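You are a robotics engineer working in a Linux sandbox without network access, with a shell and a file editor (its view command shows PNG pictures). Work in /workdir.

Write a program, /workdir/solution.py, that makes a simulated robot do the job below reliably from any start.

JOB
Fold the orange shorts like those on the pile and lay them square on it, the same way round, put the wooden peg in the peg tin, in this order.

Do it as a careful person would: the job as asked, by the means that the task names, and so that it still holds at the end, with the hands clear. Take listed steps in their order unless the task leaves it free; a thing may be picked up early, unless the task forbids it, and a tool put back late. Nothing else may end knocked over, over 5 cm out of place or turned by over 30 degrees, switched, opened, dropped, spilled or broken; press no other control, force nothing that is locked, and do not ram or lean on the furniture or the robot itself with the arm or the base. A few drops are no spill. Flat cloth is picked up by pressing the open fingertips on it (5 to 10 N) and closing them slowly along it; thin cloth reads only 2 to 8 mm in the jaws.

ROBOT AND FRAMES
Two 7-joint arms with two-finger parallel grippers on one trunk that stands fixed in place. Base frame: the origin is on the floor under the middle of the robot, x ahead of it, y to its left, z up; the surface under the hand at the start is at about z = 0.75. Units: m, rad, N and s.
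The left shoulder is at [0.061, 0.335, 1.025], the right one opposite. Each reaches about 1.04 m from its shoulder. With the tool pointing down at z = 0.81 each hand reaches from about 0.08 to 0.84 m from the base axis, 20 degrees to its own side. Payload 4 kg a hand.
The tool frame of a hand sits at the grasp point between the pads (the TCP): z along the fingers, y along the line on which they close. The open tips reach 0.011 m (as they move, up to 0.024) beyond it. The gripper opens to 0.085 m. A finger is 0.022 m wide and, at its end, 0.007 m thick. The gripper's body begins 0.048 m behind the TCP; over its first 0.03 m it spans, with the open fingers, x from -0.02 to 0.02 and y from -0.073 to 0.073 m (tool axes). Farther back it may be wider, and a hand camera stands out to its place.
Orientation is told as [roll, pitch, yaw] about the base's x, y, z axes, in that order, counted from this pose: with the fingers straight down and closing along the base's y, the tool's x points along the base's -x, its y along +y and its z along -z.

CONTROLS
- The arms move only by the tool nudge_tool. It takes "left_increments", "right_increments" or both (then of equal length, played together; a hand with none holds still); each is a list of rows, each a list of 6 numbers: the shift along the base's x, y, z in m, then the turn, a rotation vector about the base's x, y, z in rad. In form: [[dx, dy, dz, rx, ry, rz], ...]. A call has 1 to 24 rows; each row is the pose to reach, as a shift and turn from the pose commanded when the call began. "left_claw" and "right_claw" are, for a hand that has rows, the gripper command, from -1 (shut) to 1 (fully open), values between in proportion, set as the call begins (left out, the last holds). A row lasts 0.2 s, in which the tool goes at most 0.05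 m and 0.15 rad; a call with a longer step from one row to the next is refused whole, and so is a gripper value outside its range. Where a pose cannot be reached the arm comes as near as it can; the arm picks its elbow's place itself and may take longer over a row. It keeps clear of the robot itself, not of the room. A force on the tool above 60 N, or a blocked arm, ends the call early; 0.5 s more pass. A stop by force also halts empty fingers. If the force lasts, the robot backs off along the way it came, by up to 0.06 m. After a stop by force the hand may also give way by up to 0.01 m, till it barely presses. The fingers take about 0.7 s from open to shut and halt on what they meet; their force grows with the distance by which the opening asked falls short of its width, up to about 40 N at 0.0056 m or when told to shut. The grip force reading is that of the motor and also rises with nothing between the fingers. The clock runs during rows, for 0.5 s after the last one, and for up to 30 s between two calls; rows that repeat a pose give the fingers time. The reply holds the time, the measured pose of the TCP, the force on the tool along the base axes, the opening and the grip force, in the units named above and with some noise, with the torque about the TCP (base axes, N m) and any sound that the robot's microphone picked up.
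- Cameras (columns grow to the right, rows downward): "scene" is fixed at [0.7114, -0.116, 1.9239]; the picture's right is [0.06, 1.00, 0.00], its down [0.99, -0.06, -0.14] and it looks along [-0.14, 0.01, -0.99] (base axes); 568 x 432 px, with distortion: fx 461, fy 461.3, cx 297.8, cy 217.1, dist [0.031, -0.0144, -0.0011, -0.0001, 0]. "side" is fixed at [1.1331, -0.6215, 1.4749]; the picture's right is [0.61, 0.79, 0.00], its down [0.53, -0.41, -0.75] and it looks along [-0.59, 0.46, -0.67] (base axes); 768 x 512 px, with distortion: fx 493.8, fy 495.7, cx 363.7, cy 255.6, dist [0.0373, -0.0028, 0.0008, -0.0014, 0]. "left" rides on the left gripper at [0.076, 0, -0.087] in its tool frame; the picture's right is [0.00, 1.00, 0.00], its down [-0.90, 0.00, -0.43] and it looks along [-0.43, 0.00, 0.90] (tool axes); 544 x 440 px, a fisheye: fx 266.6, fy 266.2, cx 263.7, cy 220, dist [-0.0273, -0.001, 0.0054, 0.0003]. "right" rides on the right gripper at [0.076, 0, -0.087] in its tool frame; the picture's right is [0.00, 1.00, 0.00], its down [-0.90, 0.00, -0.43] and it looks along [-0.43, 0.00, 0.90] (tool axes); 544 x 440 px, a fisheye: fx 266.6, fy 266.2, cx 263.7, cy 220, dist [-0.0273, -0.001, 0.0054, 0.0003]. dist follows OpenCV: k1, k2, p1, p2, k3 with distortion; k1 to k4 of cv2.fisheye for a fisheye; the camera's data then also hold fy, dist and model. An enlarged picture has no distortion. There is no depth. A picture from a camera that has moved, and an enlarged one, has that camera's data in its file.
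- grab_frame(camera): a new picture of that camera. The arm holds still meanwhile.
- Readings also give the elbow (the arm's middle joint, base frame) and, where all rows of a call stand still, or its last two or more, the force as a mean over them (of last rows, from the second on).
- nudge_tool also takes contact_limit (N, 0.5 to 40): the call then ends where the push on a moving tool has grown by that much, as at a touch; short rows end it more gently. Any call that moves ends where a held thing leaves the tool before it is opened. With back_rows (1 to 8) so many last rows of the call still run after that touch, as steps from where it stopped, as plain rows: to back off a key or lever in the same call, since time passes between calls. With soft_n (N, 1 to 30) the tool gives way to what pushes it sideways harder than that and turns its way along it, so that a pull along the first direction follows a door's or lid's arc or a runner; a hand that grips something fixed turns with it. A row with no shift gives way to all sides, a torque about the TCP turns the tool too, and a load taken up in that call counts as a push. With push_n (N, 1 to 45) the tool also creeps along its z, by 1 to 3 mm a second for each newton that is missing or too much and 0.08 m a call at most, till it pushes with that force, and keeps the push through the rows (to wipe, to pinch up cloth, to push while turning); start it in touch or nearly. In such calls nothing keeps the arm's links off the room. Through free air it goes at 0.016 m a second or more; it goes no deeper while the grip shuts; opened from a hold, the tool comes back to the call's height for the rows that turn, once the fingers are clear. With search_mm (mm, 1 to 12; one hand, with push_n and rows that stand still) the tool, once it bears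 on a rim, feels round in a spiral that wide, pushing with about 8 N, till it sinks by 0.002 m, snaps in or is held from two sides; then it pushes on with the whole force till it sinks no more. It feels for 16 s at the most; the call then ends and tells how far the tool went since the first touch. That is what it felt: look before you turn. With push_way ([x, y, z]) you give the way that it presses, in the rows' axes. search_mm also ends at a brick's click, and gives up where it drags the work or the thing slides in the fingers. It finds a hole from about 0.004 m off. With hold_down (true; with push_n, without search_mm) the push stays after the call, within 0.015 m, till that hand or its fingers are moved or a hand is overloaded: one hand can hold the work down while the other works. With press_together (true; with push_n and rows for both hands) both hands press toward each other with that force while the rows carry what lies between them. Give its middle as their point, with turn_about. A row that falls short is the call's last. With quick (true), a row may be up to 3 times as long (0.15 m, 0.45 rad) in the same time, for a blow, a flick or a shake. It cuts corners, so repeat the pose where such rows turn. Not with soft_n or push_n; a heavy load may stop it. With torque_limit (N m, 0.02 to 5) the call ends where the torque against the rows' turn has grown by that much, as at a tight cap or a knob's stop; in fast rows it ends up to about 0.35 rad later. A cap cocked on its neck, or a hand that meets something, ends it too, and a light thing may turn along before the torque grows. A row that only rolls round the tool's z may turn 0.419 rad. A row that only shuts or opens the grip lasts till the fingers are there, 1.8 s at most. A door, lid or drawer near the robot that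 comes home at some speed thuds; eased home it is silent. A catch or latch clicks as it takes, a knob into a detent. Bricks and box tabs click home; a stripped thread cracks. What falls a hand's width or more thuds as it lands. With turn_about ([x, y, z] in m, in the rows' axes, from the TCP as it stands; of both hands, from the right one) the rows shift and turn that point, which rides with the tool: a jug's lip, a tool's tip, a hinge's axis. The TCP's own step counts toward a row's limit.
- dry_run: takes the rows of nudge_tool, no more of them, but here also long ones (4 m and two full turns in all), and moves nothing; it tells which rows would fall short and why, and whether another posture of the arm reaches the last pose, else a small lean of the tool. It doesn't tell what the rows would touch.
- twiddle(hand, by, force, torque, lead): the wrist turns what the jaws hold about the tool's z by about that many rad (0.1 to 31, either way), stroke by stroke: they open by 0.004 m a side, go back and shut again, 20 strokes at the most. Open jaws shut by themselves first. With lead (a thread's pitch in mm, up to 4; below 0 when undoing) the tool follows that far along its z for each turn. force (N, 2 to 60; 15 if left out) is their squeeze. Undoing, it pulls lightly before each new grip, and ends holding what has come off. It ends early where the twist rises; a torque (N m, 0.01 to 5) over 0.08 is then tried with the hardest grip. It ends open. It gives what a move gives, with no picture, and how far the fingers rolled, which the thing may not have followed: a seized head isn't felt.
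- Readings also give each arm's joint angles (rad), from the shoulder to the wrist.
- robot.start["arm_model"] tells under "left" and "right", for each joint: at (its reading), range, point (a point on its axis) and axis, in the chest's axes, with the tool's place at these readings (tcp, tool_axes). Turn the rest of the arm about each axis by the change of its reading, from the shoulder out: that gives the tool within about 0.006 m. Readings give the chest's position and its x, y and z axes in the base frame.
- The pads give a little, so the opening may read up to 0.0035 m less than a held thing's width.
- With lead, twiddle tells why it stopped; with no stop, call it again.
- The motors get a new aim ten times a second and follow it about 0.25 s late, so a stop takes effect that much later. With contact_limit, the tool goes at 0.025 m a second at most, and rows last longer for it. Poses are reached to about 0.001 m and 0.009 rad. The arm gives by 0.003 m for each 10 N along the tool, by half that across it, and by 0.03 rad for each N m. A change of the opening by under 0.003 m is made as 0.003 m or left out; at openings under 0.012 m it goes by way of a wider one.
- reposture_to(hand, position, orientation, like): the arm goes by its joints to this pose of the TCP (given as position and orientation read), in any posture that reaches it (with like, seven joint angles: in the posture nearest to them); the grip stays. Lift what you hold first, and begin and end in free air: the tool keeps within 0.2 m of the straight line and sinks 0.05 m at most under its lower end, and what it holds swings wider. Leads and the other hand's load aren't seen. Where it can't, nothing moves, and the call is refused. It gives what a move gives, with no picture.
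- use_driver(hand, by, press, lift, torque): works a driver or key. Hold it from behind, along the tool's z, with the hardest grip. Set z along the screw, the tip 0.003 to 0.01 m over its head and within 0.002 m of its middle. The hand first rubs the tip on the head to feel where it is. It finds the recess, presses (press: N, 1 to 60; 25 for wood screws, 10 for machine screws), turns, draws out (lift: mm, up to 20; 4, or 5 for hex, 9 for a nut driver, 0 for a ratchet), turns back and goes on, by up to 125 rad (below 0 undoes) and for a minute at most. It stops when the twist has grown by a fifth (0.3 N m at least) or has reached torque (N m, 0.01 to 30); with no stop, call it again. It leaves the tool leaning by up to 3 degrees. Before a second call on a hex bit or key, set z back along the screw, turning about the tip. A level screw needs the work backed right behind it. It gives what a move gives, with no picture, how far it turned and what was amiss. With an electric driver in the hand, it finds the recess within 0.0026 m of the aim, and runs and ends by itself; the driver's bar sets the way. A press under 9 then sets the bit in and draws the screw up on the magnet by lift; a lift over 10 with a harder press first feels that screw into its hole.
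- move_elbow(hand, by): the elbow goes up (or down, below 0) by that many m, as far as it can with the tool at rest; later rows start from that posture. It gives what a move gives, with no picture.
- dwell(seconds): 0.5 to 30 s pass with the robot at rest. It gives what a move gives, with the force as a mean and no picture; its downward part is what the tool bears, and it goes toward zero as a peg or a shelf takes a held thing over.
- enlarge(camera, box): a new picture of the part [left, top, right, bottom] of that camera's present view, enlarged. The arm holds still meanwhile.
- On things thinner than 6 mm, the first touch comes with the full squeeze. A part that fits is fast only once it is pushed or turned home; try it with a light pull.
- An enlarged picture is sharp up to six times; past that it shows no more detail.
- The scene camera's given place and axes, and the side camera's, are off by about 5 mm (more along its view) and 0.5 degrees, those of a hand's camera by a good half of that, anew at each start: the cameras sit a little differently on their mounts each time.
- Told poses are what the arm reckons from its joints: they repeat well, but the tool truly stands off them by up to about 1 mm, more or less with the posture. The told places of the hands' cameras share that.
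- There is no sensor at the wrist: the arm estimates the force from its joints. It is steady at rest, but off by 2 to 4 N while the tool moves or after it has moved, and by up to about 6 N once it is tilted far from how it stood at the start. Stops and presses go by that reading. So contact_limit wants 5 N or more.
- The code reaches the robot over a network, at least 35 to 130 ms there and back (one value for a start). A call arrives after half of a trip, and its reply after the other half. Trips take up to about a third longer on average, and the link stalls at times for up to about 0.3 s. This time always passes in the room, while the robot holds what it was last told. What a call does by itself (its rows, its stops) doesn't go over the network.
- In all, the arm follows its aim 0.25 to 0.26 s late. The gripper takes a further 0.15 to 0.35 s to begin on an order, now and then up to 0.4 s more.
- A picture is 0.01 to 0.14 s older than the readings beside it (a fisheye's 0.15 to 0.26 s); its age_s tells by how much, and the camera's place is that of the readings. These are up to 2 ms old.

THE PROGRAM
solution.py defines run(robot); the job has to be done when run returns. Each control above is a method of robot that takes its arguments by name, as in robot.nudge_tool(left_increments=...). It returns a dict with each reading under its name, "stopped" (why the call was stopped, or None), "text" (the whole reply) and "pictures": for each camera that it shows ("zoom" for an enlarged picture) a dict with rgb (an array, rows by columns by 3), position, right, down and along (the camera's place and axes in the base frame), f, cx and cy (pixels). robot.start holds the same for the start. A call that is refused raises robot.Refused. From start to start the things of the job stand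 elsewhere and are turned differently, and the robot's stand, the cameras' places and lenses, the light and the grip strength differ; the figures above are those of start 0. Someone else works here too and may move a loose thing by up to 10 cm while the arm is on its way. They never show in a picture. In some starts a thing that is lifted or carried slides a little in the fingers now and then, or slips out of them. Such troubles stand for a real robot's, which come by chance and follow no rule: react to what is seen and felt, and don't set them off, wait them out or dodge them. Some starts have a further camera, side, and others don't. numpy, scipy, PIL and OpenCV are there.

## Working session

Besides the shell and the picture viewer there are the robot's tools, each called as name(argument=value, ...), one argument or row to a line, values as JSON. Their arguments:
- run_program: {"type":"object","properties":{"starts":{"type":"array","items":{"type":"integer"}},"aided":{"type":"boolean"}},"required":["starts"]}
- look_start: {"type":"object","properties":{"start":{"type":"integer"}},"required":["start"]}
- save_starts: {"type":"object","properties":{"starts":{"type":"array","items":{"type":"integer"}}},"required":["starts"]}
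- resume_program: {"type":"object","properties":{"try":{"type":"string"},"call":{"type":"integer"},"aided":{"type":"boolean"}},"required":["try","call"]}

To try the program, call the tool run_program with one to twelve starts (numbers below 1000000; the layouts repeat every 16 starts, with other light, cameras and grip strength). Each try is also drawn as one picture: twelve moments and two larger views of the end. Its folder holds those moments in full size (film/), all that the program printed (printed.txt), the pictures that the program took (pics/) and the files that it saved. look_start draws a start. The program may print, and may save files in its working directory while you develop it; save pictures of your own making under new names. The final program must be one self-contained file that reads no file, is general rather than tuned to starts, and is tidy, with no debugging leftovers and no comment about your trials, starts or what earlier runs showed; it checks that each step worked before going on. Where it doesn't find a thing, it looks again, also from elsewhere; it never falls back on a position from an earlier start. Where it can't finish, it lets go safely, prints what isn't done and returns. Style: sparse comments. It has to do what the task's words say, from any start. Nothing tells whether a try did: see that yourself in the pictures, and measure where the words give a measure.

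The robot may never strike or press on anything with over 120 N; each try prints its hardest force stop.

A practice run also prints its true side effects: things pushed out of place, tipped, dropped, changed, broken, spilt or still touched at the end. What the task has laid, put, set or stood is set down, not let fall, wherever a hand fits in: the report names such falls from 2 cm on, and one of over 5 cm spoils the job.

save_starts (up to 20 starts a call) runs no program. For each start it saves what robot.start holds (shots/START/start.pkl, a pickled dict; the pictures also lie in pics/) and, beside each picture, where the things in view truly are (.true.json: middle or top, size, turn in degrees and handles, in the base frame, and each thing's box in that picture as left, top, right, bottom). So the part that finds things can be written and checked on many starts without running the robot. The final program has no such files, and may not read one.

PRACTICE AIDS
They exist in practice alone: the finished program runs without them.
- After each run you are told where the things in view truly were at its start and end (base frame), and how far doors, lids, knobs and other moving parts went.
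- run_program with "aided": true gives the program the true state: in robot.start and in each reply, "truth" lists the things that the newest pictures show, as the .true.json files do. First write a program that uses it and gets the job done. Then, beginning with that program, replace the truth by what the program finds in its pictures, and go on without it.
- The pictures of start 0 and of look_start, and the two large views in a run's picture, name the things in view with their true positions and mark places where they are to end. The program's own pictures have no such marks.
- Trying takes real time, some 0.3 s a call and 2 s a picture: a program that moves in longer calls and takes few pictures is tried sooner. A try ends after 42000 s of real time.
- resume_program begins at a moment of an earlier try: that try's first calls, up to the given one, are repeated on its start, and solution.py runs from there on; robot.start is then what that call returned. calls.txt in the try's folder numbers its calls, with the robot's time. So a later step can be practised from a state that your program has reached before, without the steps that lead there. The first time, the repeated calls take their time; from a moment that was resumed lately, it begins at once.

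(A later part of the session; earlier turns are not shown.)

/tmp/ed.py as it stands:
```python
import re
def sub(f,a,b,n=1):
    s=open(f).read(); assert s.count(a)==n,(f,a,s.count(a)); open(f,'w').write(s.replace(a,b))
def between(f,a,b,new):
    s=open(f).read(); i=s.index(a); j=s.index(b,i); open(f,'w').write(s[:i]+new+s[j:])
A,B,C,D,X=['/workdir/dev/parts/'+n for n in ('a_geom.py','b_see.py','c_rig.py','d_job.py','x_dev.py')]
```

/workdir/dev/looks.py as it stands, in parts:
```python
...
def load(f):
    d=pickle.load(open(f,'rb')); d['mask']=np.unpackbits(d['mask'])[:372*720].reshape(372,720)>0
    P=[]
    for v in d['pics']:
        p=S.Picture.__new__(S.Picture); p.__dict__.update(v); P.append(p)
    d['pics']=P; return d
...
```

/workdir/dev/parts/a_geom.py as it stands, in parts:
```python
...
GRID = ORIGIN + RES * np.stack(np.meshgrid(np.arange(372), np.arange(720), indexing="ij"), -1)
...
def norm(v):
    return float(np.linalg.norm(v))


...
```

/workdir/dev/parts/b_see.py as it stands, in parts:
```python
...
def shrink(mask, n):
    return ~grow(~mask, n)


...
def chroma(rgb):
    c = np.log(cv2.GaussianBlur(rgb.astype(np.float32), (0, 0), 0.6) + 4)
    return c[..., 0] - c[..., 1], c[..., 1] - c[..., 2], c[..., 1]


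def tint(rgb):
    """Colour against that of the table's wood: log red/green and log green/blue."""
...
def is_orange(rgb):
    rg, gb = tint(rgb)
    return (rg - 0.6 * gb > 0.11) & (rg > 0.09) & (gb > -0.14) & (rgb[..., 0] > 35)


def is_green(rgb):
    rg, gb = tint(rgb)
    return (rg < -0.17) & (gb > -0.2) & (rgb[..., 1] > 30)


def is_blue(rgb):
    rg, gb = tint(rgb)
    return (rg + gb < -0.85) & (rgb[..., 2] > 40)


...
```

save_starts(
  starts=[5040,5041,5042,5043,5044,5045,5046,5047,5048,5049,5050,5051,5052,5053,5054,5055,5056,5057,5058,5059],
)

```text
shots/5040: start.pkl, pics/000_scene.true.json, pics/000_right.true.json, pics/000_left.true.json, pics/000_side.true.json
shots/5041: start.pkl, pics/000_scene.true.json, pics/000_right.true.json, pics/000_left.true.json, pics/000_side.true.json
shots/5042: start.pkl, pics/000_scene.true.json, pics/000_right.true.json, pics/000_left.true.json, pics/000_side.true.json
shots/5043: start.pkl, pics/000_scene.true.json, pics/000_right.true.json, pics/000_left.true.json, pics/000_side.true.json
shots/5044: start.pkl, pics/000_scene.true.json, pics/000_right.true.json, pics/000_left.true.json, pics/000_side.true.json
shots/5045: start.pkl, pics/000_scene.true.json, pics/000_right.true.json, pics/000_left.true.json, pics/000_side.true.json
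shots/5046: start.pkl, pics/000_scene.true.json, pics/000_right.true.json, pics/000_left.true.json, pics/000_side.true.json
shots/5047: start.pkl, pics/000_scene.true.json, pics/000_right.true.json, pics/000_left.true.json, pics/000_side.true.json
shots/5048: start.pkl, pics/000_scene.true.json, pics/000_right.true.json, pics/000_left.true.json, pics/000_side.true.json
shots/5049: start.pkl, pics/000_scene.true.json, pics/000_right.true.json, pics/000_left.true.json, pics/000_side.true.json
shots/5050: start.pkl, pics/000_scene.true.json, pics/000_right.true.json, pics/000_left.true.json, pics/000_side.true.json
shots/5051: start.pkl, pics/000_scene.true.json, pics/000_right.true.json, pics/000_left.true.json, pics/000_side.true.json
shots/5052: start.pkl, pics/000_scene.true.json, pics/000_right.true.json, pics/000_left.true.json, pics/000_side.true.json
shots/5053: start.pkl, pics/000_scene.true.json, pics/000_right.true.json, pics/000_left.true.json, pics/000_side.true.json
shots/5054: start.pkl, pics/000_scene.true.json, pics/000_right.true.json, pics/000_left.true.json, pics/000_side.true.json
shots/5055: start.pkl, pics/000_scene.true.json, pics/000_right.true.json, pics/000_left.true.json, pics/000_side.true.json
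shots/5056: start.pkl, pics/000_scene.true.json, pics/000_right.true.json, pics/000_left.true.json, pics/000_side.true.json
shots/5057: start.pkl, pics/000_scene.true.json, pics/000_right.true.json, pics/000_left.true.json, pics/000_side.true.json
shots/5058: start.pkl, pics/000_scene.true.json, pics/000_right.true.json, pics/000_left.true.json, pics/000_side.true.json
shots/5059: start.pkl, pics/000_scene.true.json, pics/000_right.true.json, pics/000_left.true.json, pics/000_side.true.json
```

```bash
cd /workdir; cat > dev/t19.py <<'E'
import sys,glob,pickle,json; sys.path.insert(0,'/workdir/dev')
import numpy as np,cv2,sol as S
np.set_printoptions(linewidth=200,suppress=True,precision=2)
def flat(p,z):
    v=(np.dstack([S.GRID,np.full(S.GRID.shape[:2],z)])-p['position'])@np.array([p['right'],p['down'],p['along']]).T
    off=np.linalg.norm(v[...,:2],axis=-1,keepdims=True)+1e-9; a=np.arctan2(off,v[...,2:]); k=p['dist']
    uv=(p['f']*v[...,:2]/off*a*(1+k[0]*a**2+k[1]*a**4+k[2]*a**6+k[3]*a**8)+[p['cx'],p['cy']]).astype(np.float32)
    rgb=cv2.remap(np.asarray(p['rgb']),uv[...,0],uv[...,1],cv2.INTER_LINEAR); tan=v[...,:2]/np.maximum(v[...,2:],1e-3)
    ac,dn=np.abs(tan[...,0]),tan[...,1]; ok=((uv>1)&(uv<[542,438])).all(-1)&~((dn>0.7)|(dn>0.12)&(ac>0.27)&(ac<0.45+1.1*dn))&(a[...,0]<0.95)
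    return rgb*ok[...,None].astype(np.uint8),ok
R=[];ims={}
for f in sorted(glob.glob('/workdir/shots/*/start.pkl')):
    d=pickle.load(open(f,'rb')); s=int(f.split('/')[-2]); T=[t for g in glob.glob(f[:-9]+'pics/*.true.json') for t in json.load(open(g))['things']]
    def near(name,r): 
        m=np.zeros(S.GRID.shape[:2],bool)
        for t in T:
            if t['name']==name and (t.get('centre') or t.get('top')): m|=np.linalg.norm(S.GRID-(t.get('centre') or t['top'])[:2],axis=-1)<r
        return m
    for h in S.HANDS:
        rgb,ok=flat(d['pictures'][h],0.775); rg,gb=S.tint(rgb); crg,cgb,li=S.chroma(rgb); ok=S.shrink(ok,3)
        table=ok&(S.GRID[...,0]>0.32)&(S.GRID[...,0]<0.95)&(np.abs(S.GRID[...,1])<0.6)&~near('orange walking shorts',0.22)&~near('folded shorts',0.26)&~near('peg tin',0.09)&~near('wooden peg',0.06)
        o,g,b=ok&near('orange walking shorts',0.055),ok&near('folded shorts',0.09)&~near('orange walking shorts',0.2),ok&near('peg tin',0.025)
        fr=lambda m,t:t[m].mean() if m.sum()>150 else np.nan
        med=lambda m,v:np.median(v[m]) if m.sum()>150 else np.nan
        O,G,B=S.is_orange(rgb),S.is_green(rgb),S.is_blue(rgb)
        R.append([s,h=='right',med(table,crg),med(table,cgb),med(table,li),fr(table,rgb[...,0]>=253),med(table,rg),med(table,gb),100*fr(table,O),100*fr(table,G),100*fr(o,O),100*fr(g,G),100*fr(b,B),med(o,rg-0.6*gb),med(g,rg),med(b,rg+gb)]); ims[s,h]=(rgb,O,G)
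R=np.array(R,float); names='s right wood_rg wood_gb light clip t_rg t_gb falseO falseG O G B o_val g_val b_val'.split()
for k,n in enumerate(names[2:],2):
    v=R[:,k]; i=np.argsort(v)[:np.isfinite(v).sum()]; print('%8s n%3d'%(n,len(i)),'low',v[i[:4]],R[i[:4],0].astype(int),'med %.2f'%np.nanmedian(v),'high',v[i[-4:]],R[i[-4:],0].astype(int))
E
python3 dev/t19.py
```

```text
 wood_rg n152 low [0.   0.   0.03 0.04] [5022 5014 5000 5013] med 0.19 high [0.26 0.27 0.27 0.3 ] [5038 5047 5023 5025]
 wood_gb n152 low [0.19 0.22 0.23 0.25] [5022 5028 5014 5010] med 0.35 high [0.44 0.45 0.46 0.47] [5020 5025 5047 5047]
   light n152 low [5.01 5.02 5.08 5.09] [5041 5029 5050 5055] med 5.27 high [5.49 5.51 5.55 5.56] [5044 5013 5014 5022]
    clip n152 low [0. 0. 0. 0.] [ 0  1  1 13] med 0.04 high [0.88 0.9  0.9  0.99] [5028 5051 5044 5022]
    t_rg n152 low [-0.19 -0.18 -0.18 -0.16] [5022 5000 5014 5013] med -0.01 high [0.   0.   0.   0.09] [5029 5041    3 5020]
    t_gb n152 low [-0.14 -0.06 -0.05 -0.05] [5022 5014   12 5011] med -0.01 high [0.01 0.01 0.01 0.01] [5016 5025 5012 5029]
  falseO n152 low [0. 0. 0. 0.] [ 0  1 11 10] med 0.00 high [ 1.03  1.28  1.73 49.02] [5031 5041 5011 5020]
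  falseG n152 low [0. 0. 0. 0.] [ 0  0  1 10] med 0.00 high [42.19 53.23 61.09 70.22] [5013 5000 5014 5022]
       O n119 low [39.4  61.99 64.23 69.15] [5022 5024 5000 5043] med 100.00 high [100. 100. 100. 100.] [5029 5030 5030 5031]
       G n 69 low [ 0.   97.45 98.26 98.28] [5020 5041 5044   10] med 99.66 high [100. 100. 100. 100.] [5040 5053 5008 5054]
       B n105 low [10.97 11.04 12.7  12.7 ] [5039 5011 5002 5050] med 97.14 high [100. 100. 100. 100.] [   1    1 5028 5014]
   o_val n119 low [0.05 0.12 0.15 0.16] [5022 5000 5014    9] med 0.23 high [0.29 0.29 0.29 0.29] [5018 5009 5013 5021]
   g_val n 69 low [-0.32 -0.32 -0.32 -0.32] [5021 5043   11 5055] med -0.29 high [-0.24 -0.21 -0.2  -0.01] [5028 5011 5044 5020]
   b_val n105 low [-1.31 -1.3  -1.28 -1.25] [5018 5016 5017 5033] med -1.00 high [-0.75 -0.74 -0.73 -0.65] [5018 5032 5011 5022]
```

```bash
cd /workdir && ls dev dev/parts && wc -l dev/parts/*.py && cat dev/parts/a_geom.py && ls /tmp/ed.py
```

```text
dev:
__pycache__
acts.sh
base.py
big.py
build.py
crop.py
dry.py
exp1.py
fake.py
fake2.py
fake3.py
kin.py
looks.py
meas.py
parts
parts_009
parts_012
parts_015
parts_016
piles.py
sheet.py
snaps.py
sol.py
solution_009.py
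t1.py
t10.py
t11.py
t12.py
t13.py
t14.py
t15.py
t16.py
t17.py
t18.py
t19.py
t2.py
t3.py
t4.py
t5.py
t6.py
t7.py
t8.py
t9.py
zo.py

dev/parts:
a_geom.py
b_see.py
c_rig.py
d_job.py
x_dev.py
  236 dev/parts/a_geom.py
  282 dev/parts/b_see.py
  129 dev/parts/c_rig.py
  630 dev/parts/d_job.py
    7 dev/parts/x_dev.py
 1284 total
"""Spread the orange shorts, fold them like those on the pile, lay them on it, and put the peg in the tin."""
import time  #D
import pickle  #D
import cv2
import numpy as np
from scipy.ndimage import map_coordinates
from scipy.spatial.transform import Rotation

PI = np.pi
HANDS = ("left", "right")
SIDE = {"left": 1.0, "right": -1.0}
OTHER = {"left": "right", "right": "left"}
DOWN = np.diag([-1.0, 1.0, -1.0])
UP = np.array([0.0, 0.0, 1.0])
TABLE = 0.75
UPPER, FORE, PALM = 0.4207, 0.3144, 0.3095
LIMIT = np.array([3.054, 2.199, 3.054, 2.53, 3.054, 2.042, 3.054])
SHOULDER = {h: np.array([0.06, 0.33 * SIDE[h], 1.025]) for h in HANDS}

# The flat shorts: u runs from the waistband to the hems, v across; one half is waist, hip, hem, inseam, crotch.
HALF = np.array([[0, 0], [0, 0.187], [0.04, 0.188], [0.1, 0.224], [0.16, 0.25], [0.28, 0.277], [0.31, 0.292],
                 [0.46, 0.3], [0.465, 0.055], [0.275, 0]])
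WHOLE = np.vstack([HALF[1:], HALF[-2:0:-1] * [1, -1]])
WAIST = HALF[1]
# Folded shorts: origin where the two folds meet, first axis along the lengthwise fold to the waistband.
FOLDED = np.array([[0.003, 0], [0.268, 0], [0.263, -0.188], [0.225, -0.191], [0.195, -0.21], [0.193, -0.283],
                   [0.181, -0.298], [0.03, -0.282], [-0.003, -0.265]])
PILE_TOP = TABLE + 0.032
BOX = np.array([[1, 1], [1, -1], [-1, -1], [-1, 1]])
PILE_BOX = BOX * [0.137, 0.154] + [0.132, -0.15]
# Where the hands pinch the halved shorts for the cross fold, and where they take these points on the pile.
RIDGE = {"left": np.array([0.266, 0.03]), "right": np.array([0.27, 0.238])}
RIDGE_LAID = np.array([[0.02, -0.031], [0.014, -0.242]])
TIN, PEG = BOX * [0.05, 0.038], BOX * [0.036, 0.009]

RES = 0.0025
ORIGIN = np.array([0.18, -0.9])
GRID = ORIGIN + RES * np.stack(np.meshgrid(np.arange(372), np.arange(720), indexing="ij"), -1)


class Trouble(Exception):
    """A step did not go as planned."""


def log(*a):  #D
    with open("log.txt", "a") as f:  #D
        print(*a, file=f)  #D
#D
#D
def rotv(v):
    return Rotation.from_rotvec(v).as_matrix()


def turn_between(a, b):
    return Rotation.from_matrix(b @ a.T).as_rotvec()


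def norm(v):
    return float(np.linalg.norm(v))


def lacking(have, want):
    return np.maximum(want - have, 0) ** 2


def unit(v):
    return np.asarray(v, float) / max(norm(v), 1e-9)


def wrap(a):
    return (a + PI) % (2 * PI) - PI


def heading(v):
    return float(np.arctan2(v[1], v[0]))


def way(a):
    return np.array([np.cos(a), np.sin(a)])


def at(p, z):
    return np.array([p[0], p[1], z])


def place(pose, pts):
    """Points given in the frame pose = (x, y, angle), in the base frame."""
    c, s = way(pose[2])
    return np.asarray(pts, float) @ np.array([[c, s], [-s, c]]) + pose[:2]


def local(pose, pts):
    c, s = way(pose[2])
    return (np.asarray(pts, float) - pose[:2]) @ np.array([[c, -s], [s, c]])


def along(line, step=0.015, closed=False):
    line = np.vstack([line, line[:1]]) if closed else np.asarray(line)
    s = np.r_[0, np.cumsum(np.linalg.norm(np.diff(line, axis=0), axis=1))]
    t = np.linspace(0, s[-1], int(s[-1] / step) + 2)
    return np.stack([np.interp(t, s, c) for c in line.T], 1)


def frame(q):
    """Axes of a tool at the pose q = (x, y, z, yaw, lean toward x, lean toward y)."""
    return rotv([q[5], -q[4], 0]) @ rotv([0, 0, q[3]]) @ DOWN


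def pose(p, z, yaw=PI, lean=(0, 0)):
    return np.r_[p[0], p[1], z, yaw, lean]


def raised(q, dz):
    return q + [0, 0, dz, 0, 0, 0]


def shifted(q, xy):
    return q + np.r_[xy[:2], 0, 0, 0, 0]


def natural_yaw(hand, p):
    return PI + heading(np.asarray(p)[:2] - SHOULDER[hand][:2])


def over(p, height, yaw=PI):
    """The pose from which a hand's camera has p, height below it, in the clear part of its view."""
    return pose(np.asarray(p)[:2] + 0.067 * way(yaw), TABLE + height - 0.095, yaw, -0.1 * way(yaw))


def parked(hand):
    return pose((0.45, 0.55 * SIDE[hand]), 1.12)


def tip_length(gap):
    return float(np.sqrt(0.0572 ** 2 - (gap / 2 - 0.006) ** 2) - 0.0329)


def zyz(m):
    return (np.arctan2(m[:, 1, 2], m[:, 0, 2]), np.arccos(np.clip(m[:, 2, 2], -1, 1)),
            np.arctan2(m[:, 2, 1], -m[:, 2, 0]))


def wrist(q):
    return q[:3] - PALM * frame(q)[:, 2]


def posture(hand, goal):
    """Room left to the joint limits, joint angles and elbow of an arm whose tool is at goal."""
    s, r = SIDE[hand], frame(goal)
    w = wrist(goal) - SHOULDER[hand]
    slack = (UPPER + FORE - 0.008 - norm(w)) * 8
    d = np.clip(norm(w), 0.12, UPPER + FORE - 0.002)
    u = unit(w)
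    q4 = np.arccos((d * d - UPPER ** 2 - FORE ** 2) / (2 * UPPER * FORE))
    a = np.arccos((d * d + UPPER ** 2 - FORE ** 2) / (2 * UPPER * d))
    up = unit(np.array([-0.3, 0, 1]) - u * (u @ [-0.3, 0, 1]))
    psi = np.linspace(-1.2, 1.2, 25)
    e = np.cos(psi)[:, None] * up + np.sin(psi)[:, None] * np.cross(u, up)
    z = np.cos(a) * u + np.sin(a) * e
    y = np.cross(e, u)
    upper = np.stack([np.cross(y, z), y, z], 2)
    a1, q2, a3 = zyz(upper)
    a5, q6, a7 = zyz((upper @ rotv([0, q4, 0])).transpose(0, 2, 1) @ r @ np.diag([-1.0, -1, 1]))
    q = np.stack([-s * a1, q2, s * a3, q4 + 0 * q2, s * a5, q6, s * a7], 1)
    flip = q.copy()
    flip[:, 4], flip[:, 5], flip[:, 6] = wrap(q[:, 4] + PI), -q6, wrap(q[:, 6] + PI)
    q = np.where((np.abs(q[:, 4]) > 2.2)[:, None], flip, q)
    room = np.minimum((LIMIT - np.abs(q)).min(1), slack)
    k = np.argmax(np.minimum(room, 0.4) - 0.1 * psi ** 2)
    return room[k], q[k], SHOULDER[hand] + UPPER * z[k]


def room_at(hand, q):
    beyond = norm(wrist(q) - SHOULDER[hand]) - UPPER - FORE
    return -0.064 - 8 * beyond if beyond > 0 else posture(hand, q)[0]


def ease(hand, q):
    """q, leant toward or away from the shoulder by as little as makes it reachable."""
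    out = q[:2] - SHOULDER[hand][:2]
    leans = np.arange(0, 1.6, 0.06) if norm(wrist(q) - SHOULDER[hand]) > 0.33 else -np.arange(0, 0.9, 0.06)
    best = None
    for a in leans:
        leant = q + np.r_[0, 0, 0, 0, a * unit(out)]
        room = room_at(hand, leant)
        if room >= 0.09:
            return leant
        if best is None or room > best[0]:
            best = room, leant
    return best[1]


def arm_gap(poses):
    """Least distance between the middle lines of the two arms."""
    a, b = (along([SHOULDER[h], posture(h, q)[2], wrist(q), q[:3]], 0.03) for h, q in poses.items())
    return np.linalg.norm(a[:, None] - b, axis=2).min()


def apart(poses):
    """The poses, eased, with the tools leant by as little as keeps the two arms clear of each other."""
    poses = {h: ease(h, q) for h, q in poses.items()}
    while len(poses) == 2 and arm_gap(poses) < 0.18:
        leant = [(h, q + np.r_[0, 0, 0, 0, 0.1 * way(a)]) for h, q in poses.items() for a in np.arange(8) * PI / 4]
        best = max(({**poses, h: q} for h, q in leant if room_at(h, q) > 0.07), key=arm_gap, default=poses)
        if arm_gap(best) < arm_gap(poses) + 0.004:
            break
        poses = best
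    return poses


def touching(p, z, yaw, lean, gap):
    """The pose whose fingertips, level and gap apart, touch the height z around p."""
    reach, side = tip_length(gap), np.sign(lean)
    back = reach * np.sin(lean) - 0.005 * side * min(1.0, abs(lean) / 0.3)
    return pose(p - back * way(yaw), z + reach * np.cos(lean) + 0.011 * abs(np.sin(lean)), yaw, lean * way(yaw))


def roomiest(spots, yaws, z, gaps):
    """Poses for both hands to touch their spots, leant so that the arms are clear of each other."""
    options = []
    for h in HANDS:
        poses = [touching(spots[h], z, yaws[h], lean, gaps[h]) for lean in np.arange(-0.9, 0.91, 0.1)]
        options.append([q for q in poses if min(room_at(h, q), room_at(h, raised(q, 0.03))) > 0.09])
    pairs = [dict(left=a, right=b) for a in options[0] for b in options[1]]
    if not pairs:
        raise Trouble("the cloth is out of reach")
    return max(pairs, key=lambda g: min(arm_gap(g), 0.2) - 0.04 * sum(norm(q[4:]) ** 2 for q in g.values()))


def least_lean(hand, p, z, yaw, gap, most=0.7):
    side = np.sign(way(yaw) @ (p - SHOULDER[hand][:2]))
    for lean in np.arange(0, most + 0.01, 0.05):
        q = touching(p, z, yaw, side * lean, gap)
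        if room_at(hand, raised(q, 0.04)) > 0.09 and room_at(hand, q) > 0.09:
            return q
    return None
/tmp/ed.py
```

```bash
cd /workdir && cat dev/parts/b_see.py
```

```text
class Picture:
    def __init__(self, pic):
        self.rgb = np.asarray(pic["rgb"])
        self.p = np.array(pic["position"], float)
        self.r = np.array([pic["right"], pic["down"], pic["along"]], float)
        self.f = np.array([pic["f"], pic.get("fy", pic["f"])], float)
        self.c = np.array([pic["cx"], pic["cy"]], float)

    def flat(self, xy=GRID, z=TABLE):
        """The picture laid on the heights z, and where it shows them rather than the fingers."""
        v = ((np.dstack([xy, np.full(xy.shape[:2], z)]) - self.p) @ self.r.T).astype(np.float32)
        tan = v[..., :2] / np.maximum(v[..., 2:], 1e-3)
        uv = (tan * self.f + self.c).astype(np.float32)
        step = np.linalg.norm(xy[0, 1] - xy[0, 0]) * self.f[0] / (self.p[2] - np.min(z))
        rgb = cv2.GaussianBlur(self.rgb, (0, 0), 0.35 * step) if step > 1.5 else self.rgb
        rgb = cv2.remap(rgb, uv[..., 0], uv[..., 1], cv2.INTER_LINEAR)
        inside = ((uv > 1) & (uv < np.array(self.rgb.shape[1::-1]) - 2)).all(-1)
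        across, down = np.abs(tan[..., 0]), tan[..., 1]
        fingers = (down > 0.7) | (down > 0.12) & (across > 0.27) & (across < 0.45 + 1.1 * down)
        return rgb, inside & ~fingers


def grow(mask, n):
    return cv2.dilate(mask.astype(np.uint8), cv2.getStructuringElement(cv2.MORPH_ELLIPSE, (2 * n + 1,) * 2)) > 0


def shrink(mask, n):
    return ~grow(~mask, n)


def blobs(mask):
    n, labels, stats, _ = cv2.connectedComponentsWithStats(mask.astype(np.uint8))
    return [labels == k + 1 for k in np.argsort(-stats[1:, 4])[:12]]


def solid(mask):
    """The largest blob, with its small holes filled."""
    if not mask.any():
        return mask
    mask = blobs(mask)[0]
    for hole in blobs(~mask)[1:]:
        if hole.sum() * RES ** 2 < 0.001:
            mask |= hole
    return mask


def chroma(rgb):
    c = np.log(cv2.GaussianBlur(rgb.astype(np.float32), (0, 0), 0.6) + 4)
    return c[..., 0] - c[..., 1], c[..., 1] - c[..., 2], c[..., 1]


def tint(rgb):
    """Colour against that of the table's wood: log red/green and log green/blue."""
    rg, gb, light = chroma(rgb)
    wood = (light > 4.4) & (gb > 0.15) & (gb < 0.6) & (rg > 0.02) & (rg < 0.33) & (rgb[..., 0] < 253)
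    if wood.sum() < 200:
        return rg - 0.2, gb - 0.38
    return rg - np.median(rg[wood]), gb - np.median(gb[wood])


def is_orange(rgb):
    rg, gb = tint(rgb)
    return (rg - 0.6 * gb > 0.11) & (rg > 0.09) & (gb > -0.14) & (rgb[..., 0] > 35)


def is_green(rgb):
    rg, gb = tint(rgb)
    return (rg < -0.17) & (gb > -0.2) & (rgb[..., 1] > 30)


def is_blue(rgb):
    rg, gb = tint(rgb)
    return (rg + gb < -0.85) & (rgb[..., 2] > 40)


def agreed(views, test):
    """Where the colour test holds in every view that shows the place."""
    yes, no = np.zeros((2,) + GRID.shape[:2], bool)
    for rgb, valid in views:
        mask = test(rgb)
        yes |= mask & valid
        no |= ~mask & valid
    return grow(shrink(yes & ~no, 1), 1)


def cell(pts):
    return (np.asarray(pts) - ORIGIN) / RES


def paint(outline):
    mask = np.zeros(GRID.shape[:2], np.uint8)
    return cv2.fillPoly(mask, [np.round(cell(outline)[:, ::-1] * 16).astype(np.int32)], 1, shift=4) > 0


def distance(mask):
    """Signed distance to the mask's edge in m, below 0 inside it."""
    inner, outer = (cv2.distanceTransform(m.astype(np.uint8), cv2.DIST_L2, 5) for m in (mask, ~mask))
    return RES * np.where(mask, 0.5 - inner, outer - 0.5)


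def sample(field, pts):
    return map_coordinates(field, np.moveaxis(cell(pts), -1, 0), order=1, mode="nearest")


def placed(poses, pts):
    c, s = np.cos(poses[:, 2:]), np.sin(poses[:, 2:])
    return np.stack([poses[:, :1] + c * pts[:, 0] - s * pts[:, 1], poses[:, 1:2] + s * pts[:, 0] + c * pts[:, 1]], -1)


def fit(dist, edge, poses, inner=None, scale=0.01):
    """The pose that best lays the edge points on a blob's edge (and the inner ones inside it), and its misfit, 0 to 1."""
    poses = np.array(poses, float)
    pts = edge if inner is None else np.vstack([edge, inner])
    free = np.arange(len(pts)) >= len(edge)
    slopes = np.gradient(cv2.GaussianBlur(dist, (0, 0), 1.5), RES)
    for s in np.geomspace(4 * scale, scale, 14):
        p = placed(poses, pts)
        r = sample(dist, p)
        gx, gy = (sample(g, p) for g in slopes)
        arm = p - poses[:, None, :2]
        jac = np.stack([gx, gy, gy * arm[..., 0] - gx * arm[..., 1]], -1)
        w = np.where(free & (r < 0), 0, 1 / (1 + (r / s) ** 2) ** 2)
        normal = np.einsum("npi,np,npj->nij", jac, w, jac) + np.diag([0.05, 0.05, 0.005])
        poses -= np.linalg.solve(normal, np.einsum("npi,np->ni", jac, w * r)[..., None])[..., 0]
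    r = sample(dist, placed(poses, pts))
    r = np.where(free, np.maximum(r, 0), r)
    misfit = (r * r / (r * r + scale * scale)).sum(1) / len(edge)
    k = np.argmin(misfit)
    return np.r_[poses[k, :2], wrap(poses[k, 2])], float(misfit[k])


def fit_shape(mask, shape, angles=np.arange(0, 2 * PI, PI / 12)):
    edge = along(shape, closed=True)
    middle = GRID[mask].mean(0)
    poses = [np.r_[middle - place(np.array([0, 0, a]), edge.mean(0)), a] for a in angles]
    return fit(distance(mask), edge, poses)


def strays(mask, outline):
    """How far the blob falls short of the outline at the worst, and how far it sticks out of it."""
    return float(sample(distance(mask), along(outline, 0.01, closed=True)).max()), float(distance(paint(outline))[mask].max())


class Tip:
    """A corner of the cloth's outline; cover is the share of a disc around it that the cloth fills."""

    def __init__(self, p, inward, cover):
        self.p, self.inward, self.cover = p, inward, cover


def tips(mask, radius=0.04):
    n = int(radius / RES)
    i, j = np.mgrid[-n:n + 1, -n:n + 1]
    disc = (i * i + j * j <= n * n).astype(np.float32)
    disc /= disc.sum()
    rim = max(cv2.findContours(mask.astype(np.uint8), cv2.RETR_EXTERNAL, cv2.CHAIN_APPROX_NONE)[0], key=len)[:, 0]
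    rim = rim[:, 1], rim[:, 0]
    cover, di, dj = (cv2.filter2D(mask.astype(np.float32), -1, disc * np.float32(w))[rim] for w in (1, i, j))
    found = []
    for k in np.argsort(cover):
        if cover[k] > 0.47:
            break
        if all(norm(GRID[rim][k] - t.p) > radius for t in found):
            found.append(Tip(GRID[rim][k], unit([di[k], dj[k]]), float(cover[k])))
    return found


class Cloth:
    """The outline of the shorts on the table, from one or two views."""

    def __init__(self, views, within=None):
        seen = [is_orange(rgb) & valid for rgb, valid in views]
        anywhere = np.any(seen, 0) if within is None else np.any(seen, 0) & within
        dists = [distance(solid(grow(shrink(anywhere & (own | ~valid), 1), 1))) for own, (_, valid) in zip(seen, views)]
        self.dist = np.maximum(np.mean(dists, 0), np.max(dists, 0) - 0.002)
        self.mask = solid(self.dist < 0)
        self.area = self.mask.sum() * RES ** 2
        if self.area < 0.01:
            raise Trouble("the shorts are not in view")
        self.rim = GRID[self.mask & ~shrink(self.mask, 1)]
        self.middle = GRID[self.mask].mean(0)
        self.tips = tips(self.mask)

    def corner(self, near, outward, radius=0.06):
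        """The point of the outline around near that juts out farthest."""
        gaps = np.linalg.norm(self.rim - near, axis=1)
        rim = self.rim[gaps <= max(radius, gaps.min())]
        return Tip(rim[np.argmax(rim @ outward)], -outward, 0.25)

    def waist(self, near):
        """The pose of the waistband, if it lies along the outline near that pose, and the misfit."""
        starts = [near + [dx, dy, da] for dx in (0, 0.08) for dy in (-0.04, 0, 0.04) for da in (-0.15, 0.15)]
        edge = along([[0.16, 0.232], WAIST, WAIST * [1, -1], [0.16, -0.232]])
        inner = [[u, v] for u in (0.06, 0.14, 0.22) for v in (-0.16, -0.08, 0, 0.08, 0.16)] + [[0.3, -0.2], [0.3, 0.2]]
        return fit(self.dist, edge, starts, np.array(inner), 0.014)

    def between_legs(self, lie):
        """The bare table between the legs, from the crotch on, as rows of u, middle and width."""
        across = np.arange(-0.14, 0.14, 0.002)
        rows = []
        for u in np.arange(0.22, 0.52, 0.005):
            bare = sample(self.dist, place(lie, np.c_[np.full(len(across), u), across])) > 0
            if not bare.any():
                rows = []
                continue
            runs = np.cumsum(~bare)
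            nearest = np.argmin(np.where(bare, np.abs(across - (rows[-1][1] if rows else 0)), 1))
            run = across[bare & (runs == runs[nearest])]
            if run[0] == across[0] or run[-1] == across[-1]:
                break
            rows.append((u, run.mean(), run[-1] - run[0] + 0.002))
        return np.reshape(rows, (-1, 3))


def box_of(pts):
    """Middle, length, width and direction of the tightest rectangle around the points."""
    middle, (a, b), angle = cv2.minAreaRect(np.float32(pts * 1000))
    return np.array(middle) / 1000, max(a, b) / 1000, min(a, b) / 1000, np.radians(angle) + (PI / 2 if a < b else 0)


def patch(middle, half, res):
    steps = np.arange(-half, half, res)
    return middle[:2] + np.stack(np.meshgrid(steps, steps, indexing="ij"), -1)


def shift_between(a, b, most=25):
    """By how many cells the detail of picture a has moved in picture b; None if that is unclear."""
    a, b = (np.log(rgb[..., 1].astype(np.float32) + 10) for rgb in (a, b))
    a, b = (cv2.GaussianBlur(v, (0, 0), 1) - cv2.GaussianBlur(v, (0, 0), 3) for v in (a, b))
    match = cv2.matchTemplate(b, a[most:-most, most:-most], cv2.TM_CCOEFF_NORMED)
    peak = np.array(np.unravel_index(np.argmax(match), match.shape))
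    rivals = match.copy()
    rivals[max(peak[0] - 4, 0):peak[0] + 5, max(peak[1] - 4, 0):peak[1] + 5] = 0
    log("MATCH %.2f rival %.2f" % (match.max(), rivals.max()), peak - most)  #D
    return peak - most if match.max() > max(0.3, rivals.max() + 0.03) else None


def peg_shapes(picture, middle, half):
    """Peg-sized spots of sharp detail on the soft grain of the wood: (score, middle, direction), best first."""
    xy = patch(middle, half, 0.001)
    rgb, valid = picture.flat(xy, TABLE + 0.007)
    dark = rgb[..., 0] < 0.7 * np.median(rgb[..., 0][valid])
    valid &= ~grow(shrink(is_orange(rgb) | is_blue(rgb) | is_green(rgb) & dark, 4), 14)
    light = np.log(rgb[..., 1].astype(np.float32) + 10)
    sharp = np.abs(cv2.GaussianBlur(light, (0, 0), 0.8) - cv2.GaussianBlur(light, (0, 0), 2.0))
    sharp = cv2.GaussianBlur(sharp, (0, 0), 2.0) * shrink(valid, 6)
    if not sharp.any():
        return []
    floor = np.median(sharp[sharp > 0])
    found = []
    for blob in blobs(shrink(grow(sharp > 3 * floor, 3), 3)):
        core = blob & (sharp > 0.4 * np.percentile(sharp[blob], 95))
        centre, length, width, angle = box_of(xy[core])
        if 0.055 < length < 0.1 and 0.008 < width < 0.04:
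            found.append((float(sharp[core].mean() / floor), centre, angle))
    return sorted(found, key=lambda f: -f[0])


def tin_in(picture, xy=GRID):
    rgb, valid = picture.flat(xy, TABLE + 0.028)
    for blob in blobs(grow(is_blue(rgb) & valid & (xy[..., 0] > 0.22), 1)):
        middle, length, width, angle = box_of(xy[blob])
        if 0.085 < length < 0.125 and 0.06 < width < 0.1:
            return np.r_[middle, angle]
    return None


def peg_in(picture, tin):
    """The pose of the peg if it shows against the tin, and whether it lies within its walls."""
    xy = patch(tin, 0.07, 0.001)
    rgb, _ = picture.flat(xy, TABLE + 0.02)
    rg, gb = tint(rgb)
    room = (TIN[0] - np.abs(local(tin, xy))).min(-1)
    wood = grow(shrink((rg + gb > -0.45) & (room > 0.001), 2), 2)
    for blob in blobs(wood):
        middle, length, width, angle = box_of(xy[blob])
        if length > 0.04 and room[blob].max() > 0.015:
            log("  blob %.3f %.3f room %.4f" % (length, width, room[blob].min()))  #D
            return np.r_[middle, angle], length > 0.055 and room[blob].min() > 0.003
    return None, False
```

```bash
cd /workdir && cat dev/parts/c_rig.py
```

```text
class Rig:
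    """The arms, grippers and hand cameras."""

    def __init__(self, robot):
        self.robot = robot
        self.last = robot.start
        self.camera_off = {h: np.zeros(2) for h in HANDS}
        self.truth = None  #D

    def call(self, control, **args):
        try:
            return getattr(self.robot, control)(**args)
        except self.robot.Refused as refusal:
            raise Trouble(str(refusal)) from None

    def place(self, h):
        return np.array(self.last[h + "_position"], float)

    def axes(self, h):
        return Rotation.from_euler("xyz", self.last[h + "_orientation"]).as_matrix() @ DOWN

    def pose(self, h):
        p, r = self.place(h), self.axes(h)
        lean = unit(r[:2, 2]) * np.arccos(np.clip(-r[2, 2], -1, 1))
        upright = rotv([-lean[1], lean[0], 0]) @ r @ DOWN
        middle = natural_yaw(h, p)
        return np.r_[p, middle + wrap(heading(upright[:, 0]) - middle), lean]

    def width(self, h):
        return self.last[h + "_gripper_width"]

    def rows(self, h, path):
        p0, r0 = self.place(h), self.axes(h)
        p, r, rows = p0, r0, []
        for q in path:
            shift, turn = q[:3] - p, turn_between(r, frame(q))
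            p = p + shift * min(1.0, 0.049 / max(norm(shift), 1e-9))
            r = rotv(turn * min(1.0, 0.147 / max(norm(turn), 1e-9))) @ r
            rows.append([float(v) for v in np.r_[p - p0, turn_between(r0, r)]])
        return rows

    def play(self, paths, gaps=None, **options):
        """Runs the paths, a pose a row; gaps are the openings to set as they begin."""
        count = len(next(iter(paths.values())))
        calls = -(-count // 24)
        for k in range(calls):
            part = {h: path[k * count // calls:(k + 1) * count // calls] for h, path in paths.items()}
            args = {h + "_increments": self.rows(h, path) for h, path in part.items()}
            if gaps and k == 0:
                args.update({h + "_claw": float(np.clip(g / 0.0425 - 1, -1, 1)) for h, g in gaps.items()})
            t0 = time.time()  #D
            self.last = self.call("nudge_tool", **args, **options)
            self.note("n%d %s" % (len(part[next(iter(part))]), "".join(o[0] for o in options)), t0)  #D
            if self.last["stopped"]:
                if "contact_limit" in options and "left the tool" not in self.last["stopped"]:
                    return True
                raise Trouble(self.last["stopped"])
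            if not options and any(norm(self.place(h) - path[-1][:3]) > 0.03 for h, path in part.items()):
                raise Trouble("a hand fell short")
        return False

    def go(self, goals, speed=0.045, gaps=None, rest=0, **options):
        """Moves through the poses, leaning the tools where reach asks for it. True if a touch ended it."""
        ways = {h: np.atleast_2d(g) for h, g in goals.items()}
        paths = {h: [] for h in ways}
        now = {h: self.pose(h) for h in ways}
        for k in range(len(next(iter(ways.values())))):
            n = 1 + int(max(max(norm(w[k, :3] - now[h][:3]) / 0.1, abs(w[k, 3] - now[h][3]) / 0.5) for h, w in ways.items()))
            knots = [{h: now[h] + t * (w[k] - now[h]) for h, w in ways.items()} for t in np.arange(1, n + 1) / n]
            knots = [now] + [{h: ease(h, q) for h, q in poses.items()} if options else apart(poses) for poses in knots]
            knots = {h: np.array([poses[h] for poses in knots]) for h in ways}
            effort = np.max([[max(norm(b[:3] - a[:3]) / speed, norm(turn_between(frame(a), frame(b))) / 0.135, 1e-3)
                              for a, b in zip(q, q[1:])] for q in knots.values()], axis=0)
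            marks = np.r_[0, np.cumsum(effort)]
            steps = np.linspace(0, marks[-1], int(np.ceil(marks[-1] - 0.05)) + 1 + (marks[-1] <= 0.05))[1:]
            for h, q in knots.items():
                paths[h] += list(np.stack([np.interp(steps, marks, c) for c in q.T], 1))
                now[h] = q[-1]
        return self.play({h: path + [now[h]] * rest for h, path in paths.items()}, gaps, **options)

    def stay(self, gaps, rows=1, **options):
        self.play({h: [self.pose(h)] * rows for h in gaps}, gaps, **options)

    def repose(self, h, q):
        t0 = time.time()  #D
        self.last = self.call(
            "reposture_to", hand=h, position=[float(v) for v in q[:3]], like=[float(v) for v in posture(h, q)[1]],
            orientation=[float(v) for v in Rotation.from_matrix(frame(q) @ DOWN).as_euler("xyz")])
        self.note("repose", t0)  #D

    def zoom(self, h, pts=None, margin=0.03, z=TABLE):
        """An enlarged picture of the points on the table, or of all that the hand's camera has ahead of it."""
        box = [60, 0, 467, 300]
        if pts is not None:
            pts = np.atleast_2d(pts)[:, :2]
            pts = np.vstack([pts + margin * way(a) for a in np.arange(8) * PI / 4])
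            v = (np.c_[pts, np.full(len(pts), z)] - self.place(h)) @ self.axes(h) - [0.076, 0, -0.087]
            v = v @ np.array([[0, 1, 0], [-0.9, 0, -0.43], [-0.43, 0, 0.9]]).T
            off = np.linalg.norm(v[:, :2], axis=1, keepdims=True) + 1e-9
            angle = np.arctan2(off, v[:, 2:])
            uv = 266.5 * v[:, :2] / off * angle * (1 - 0.027 * angle ** 2) + [263.7, 220]
            low = np.clip(uv.min(0), 0, [500, 396])
            box = np.r_[low, np.clip(uv.max(0), low + 40, [543, 439])]
        reply = self.call("enlarge", camera=h, box=[int(b) for b in box])
        self.truth = next((t for t in reply.get("truth") or [] if "own_corners" in t), self.truth)  #D
        picture = Picture(reply["pictures"]["zoom"])
        picture.p[:2] -= place(np.r_[0, 0, self.pose(h)[3]], self.camera_off[h])
        return picture

    def align_cameras(self, spots):
        """Views a spot with each hand turned either way: the shift between the views tells how its camera is off."""
        views, turns = {h: [] for h in spots}, {h: [] for h in spots}
        for turn in (-1.3, 1.3):
            self.go({h: over(p, 0.5, natural_yaw(h, p) + turn) for h, p in spots.items()})
            for h, p in spots.items():
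                views[h].append(self.zoom(h, p, 0.21).flat(patch(p, 0.145, 0.001), TABLE + 0.01)[0])
                turns[h].append(rotv(self.pose(h)[3] * UP)[:2, :2])
        for h in spots:
            shift = shift_between(*views[h])
            cv2.imwrite("align_%s.png" % h, np.hstack(views[h])[..., ::-1])  #D
            if shift is not None:
                self.camera_off[h] += np.linalg.solve(turns[h][1] - turns[h][0], 0.001 * shift)
        log("ALIGN", self.camera_off)  #D
#D
    def note(self, what, t0):  #D
        extra = [l[:150] for l in self.last["text"].split("\n") if l and not l.startswith(("clock", "left_", "right_", "chest")) and "joints allow" not in l and "mean force" not in l]  #D
        log("  %s %.0fs t%.1f" % (what, time.time() - t0, self.last["clock"]), *["%s %s w%.1f F%.0f q%.1f,%.1f" % (h[0], " ".join("%.3f" % v for v in self.place(h)), 1000 * self.width(h), norm(self.last[h + "_ft_force"]), *self.last[h + "_joint angles"][:2]) for h in HANDS], *extra)  #D
```

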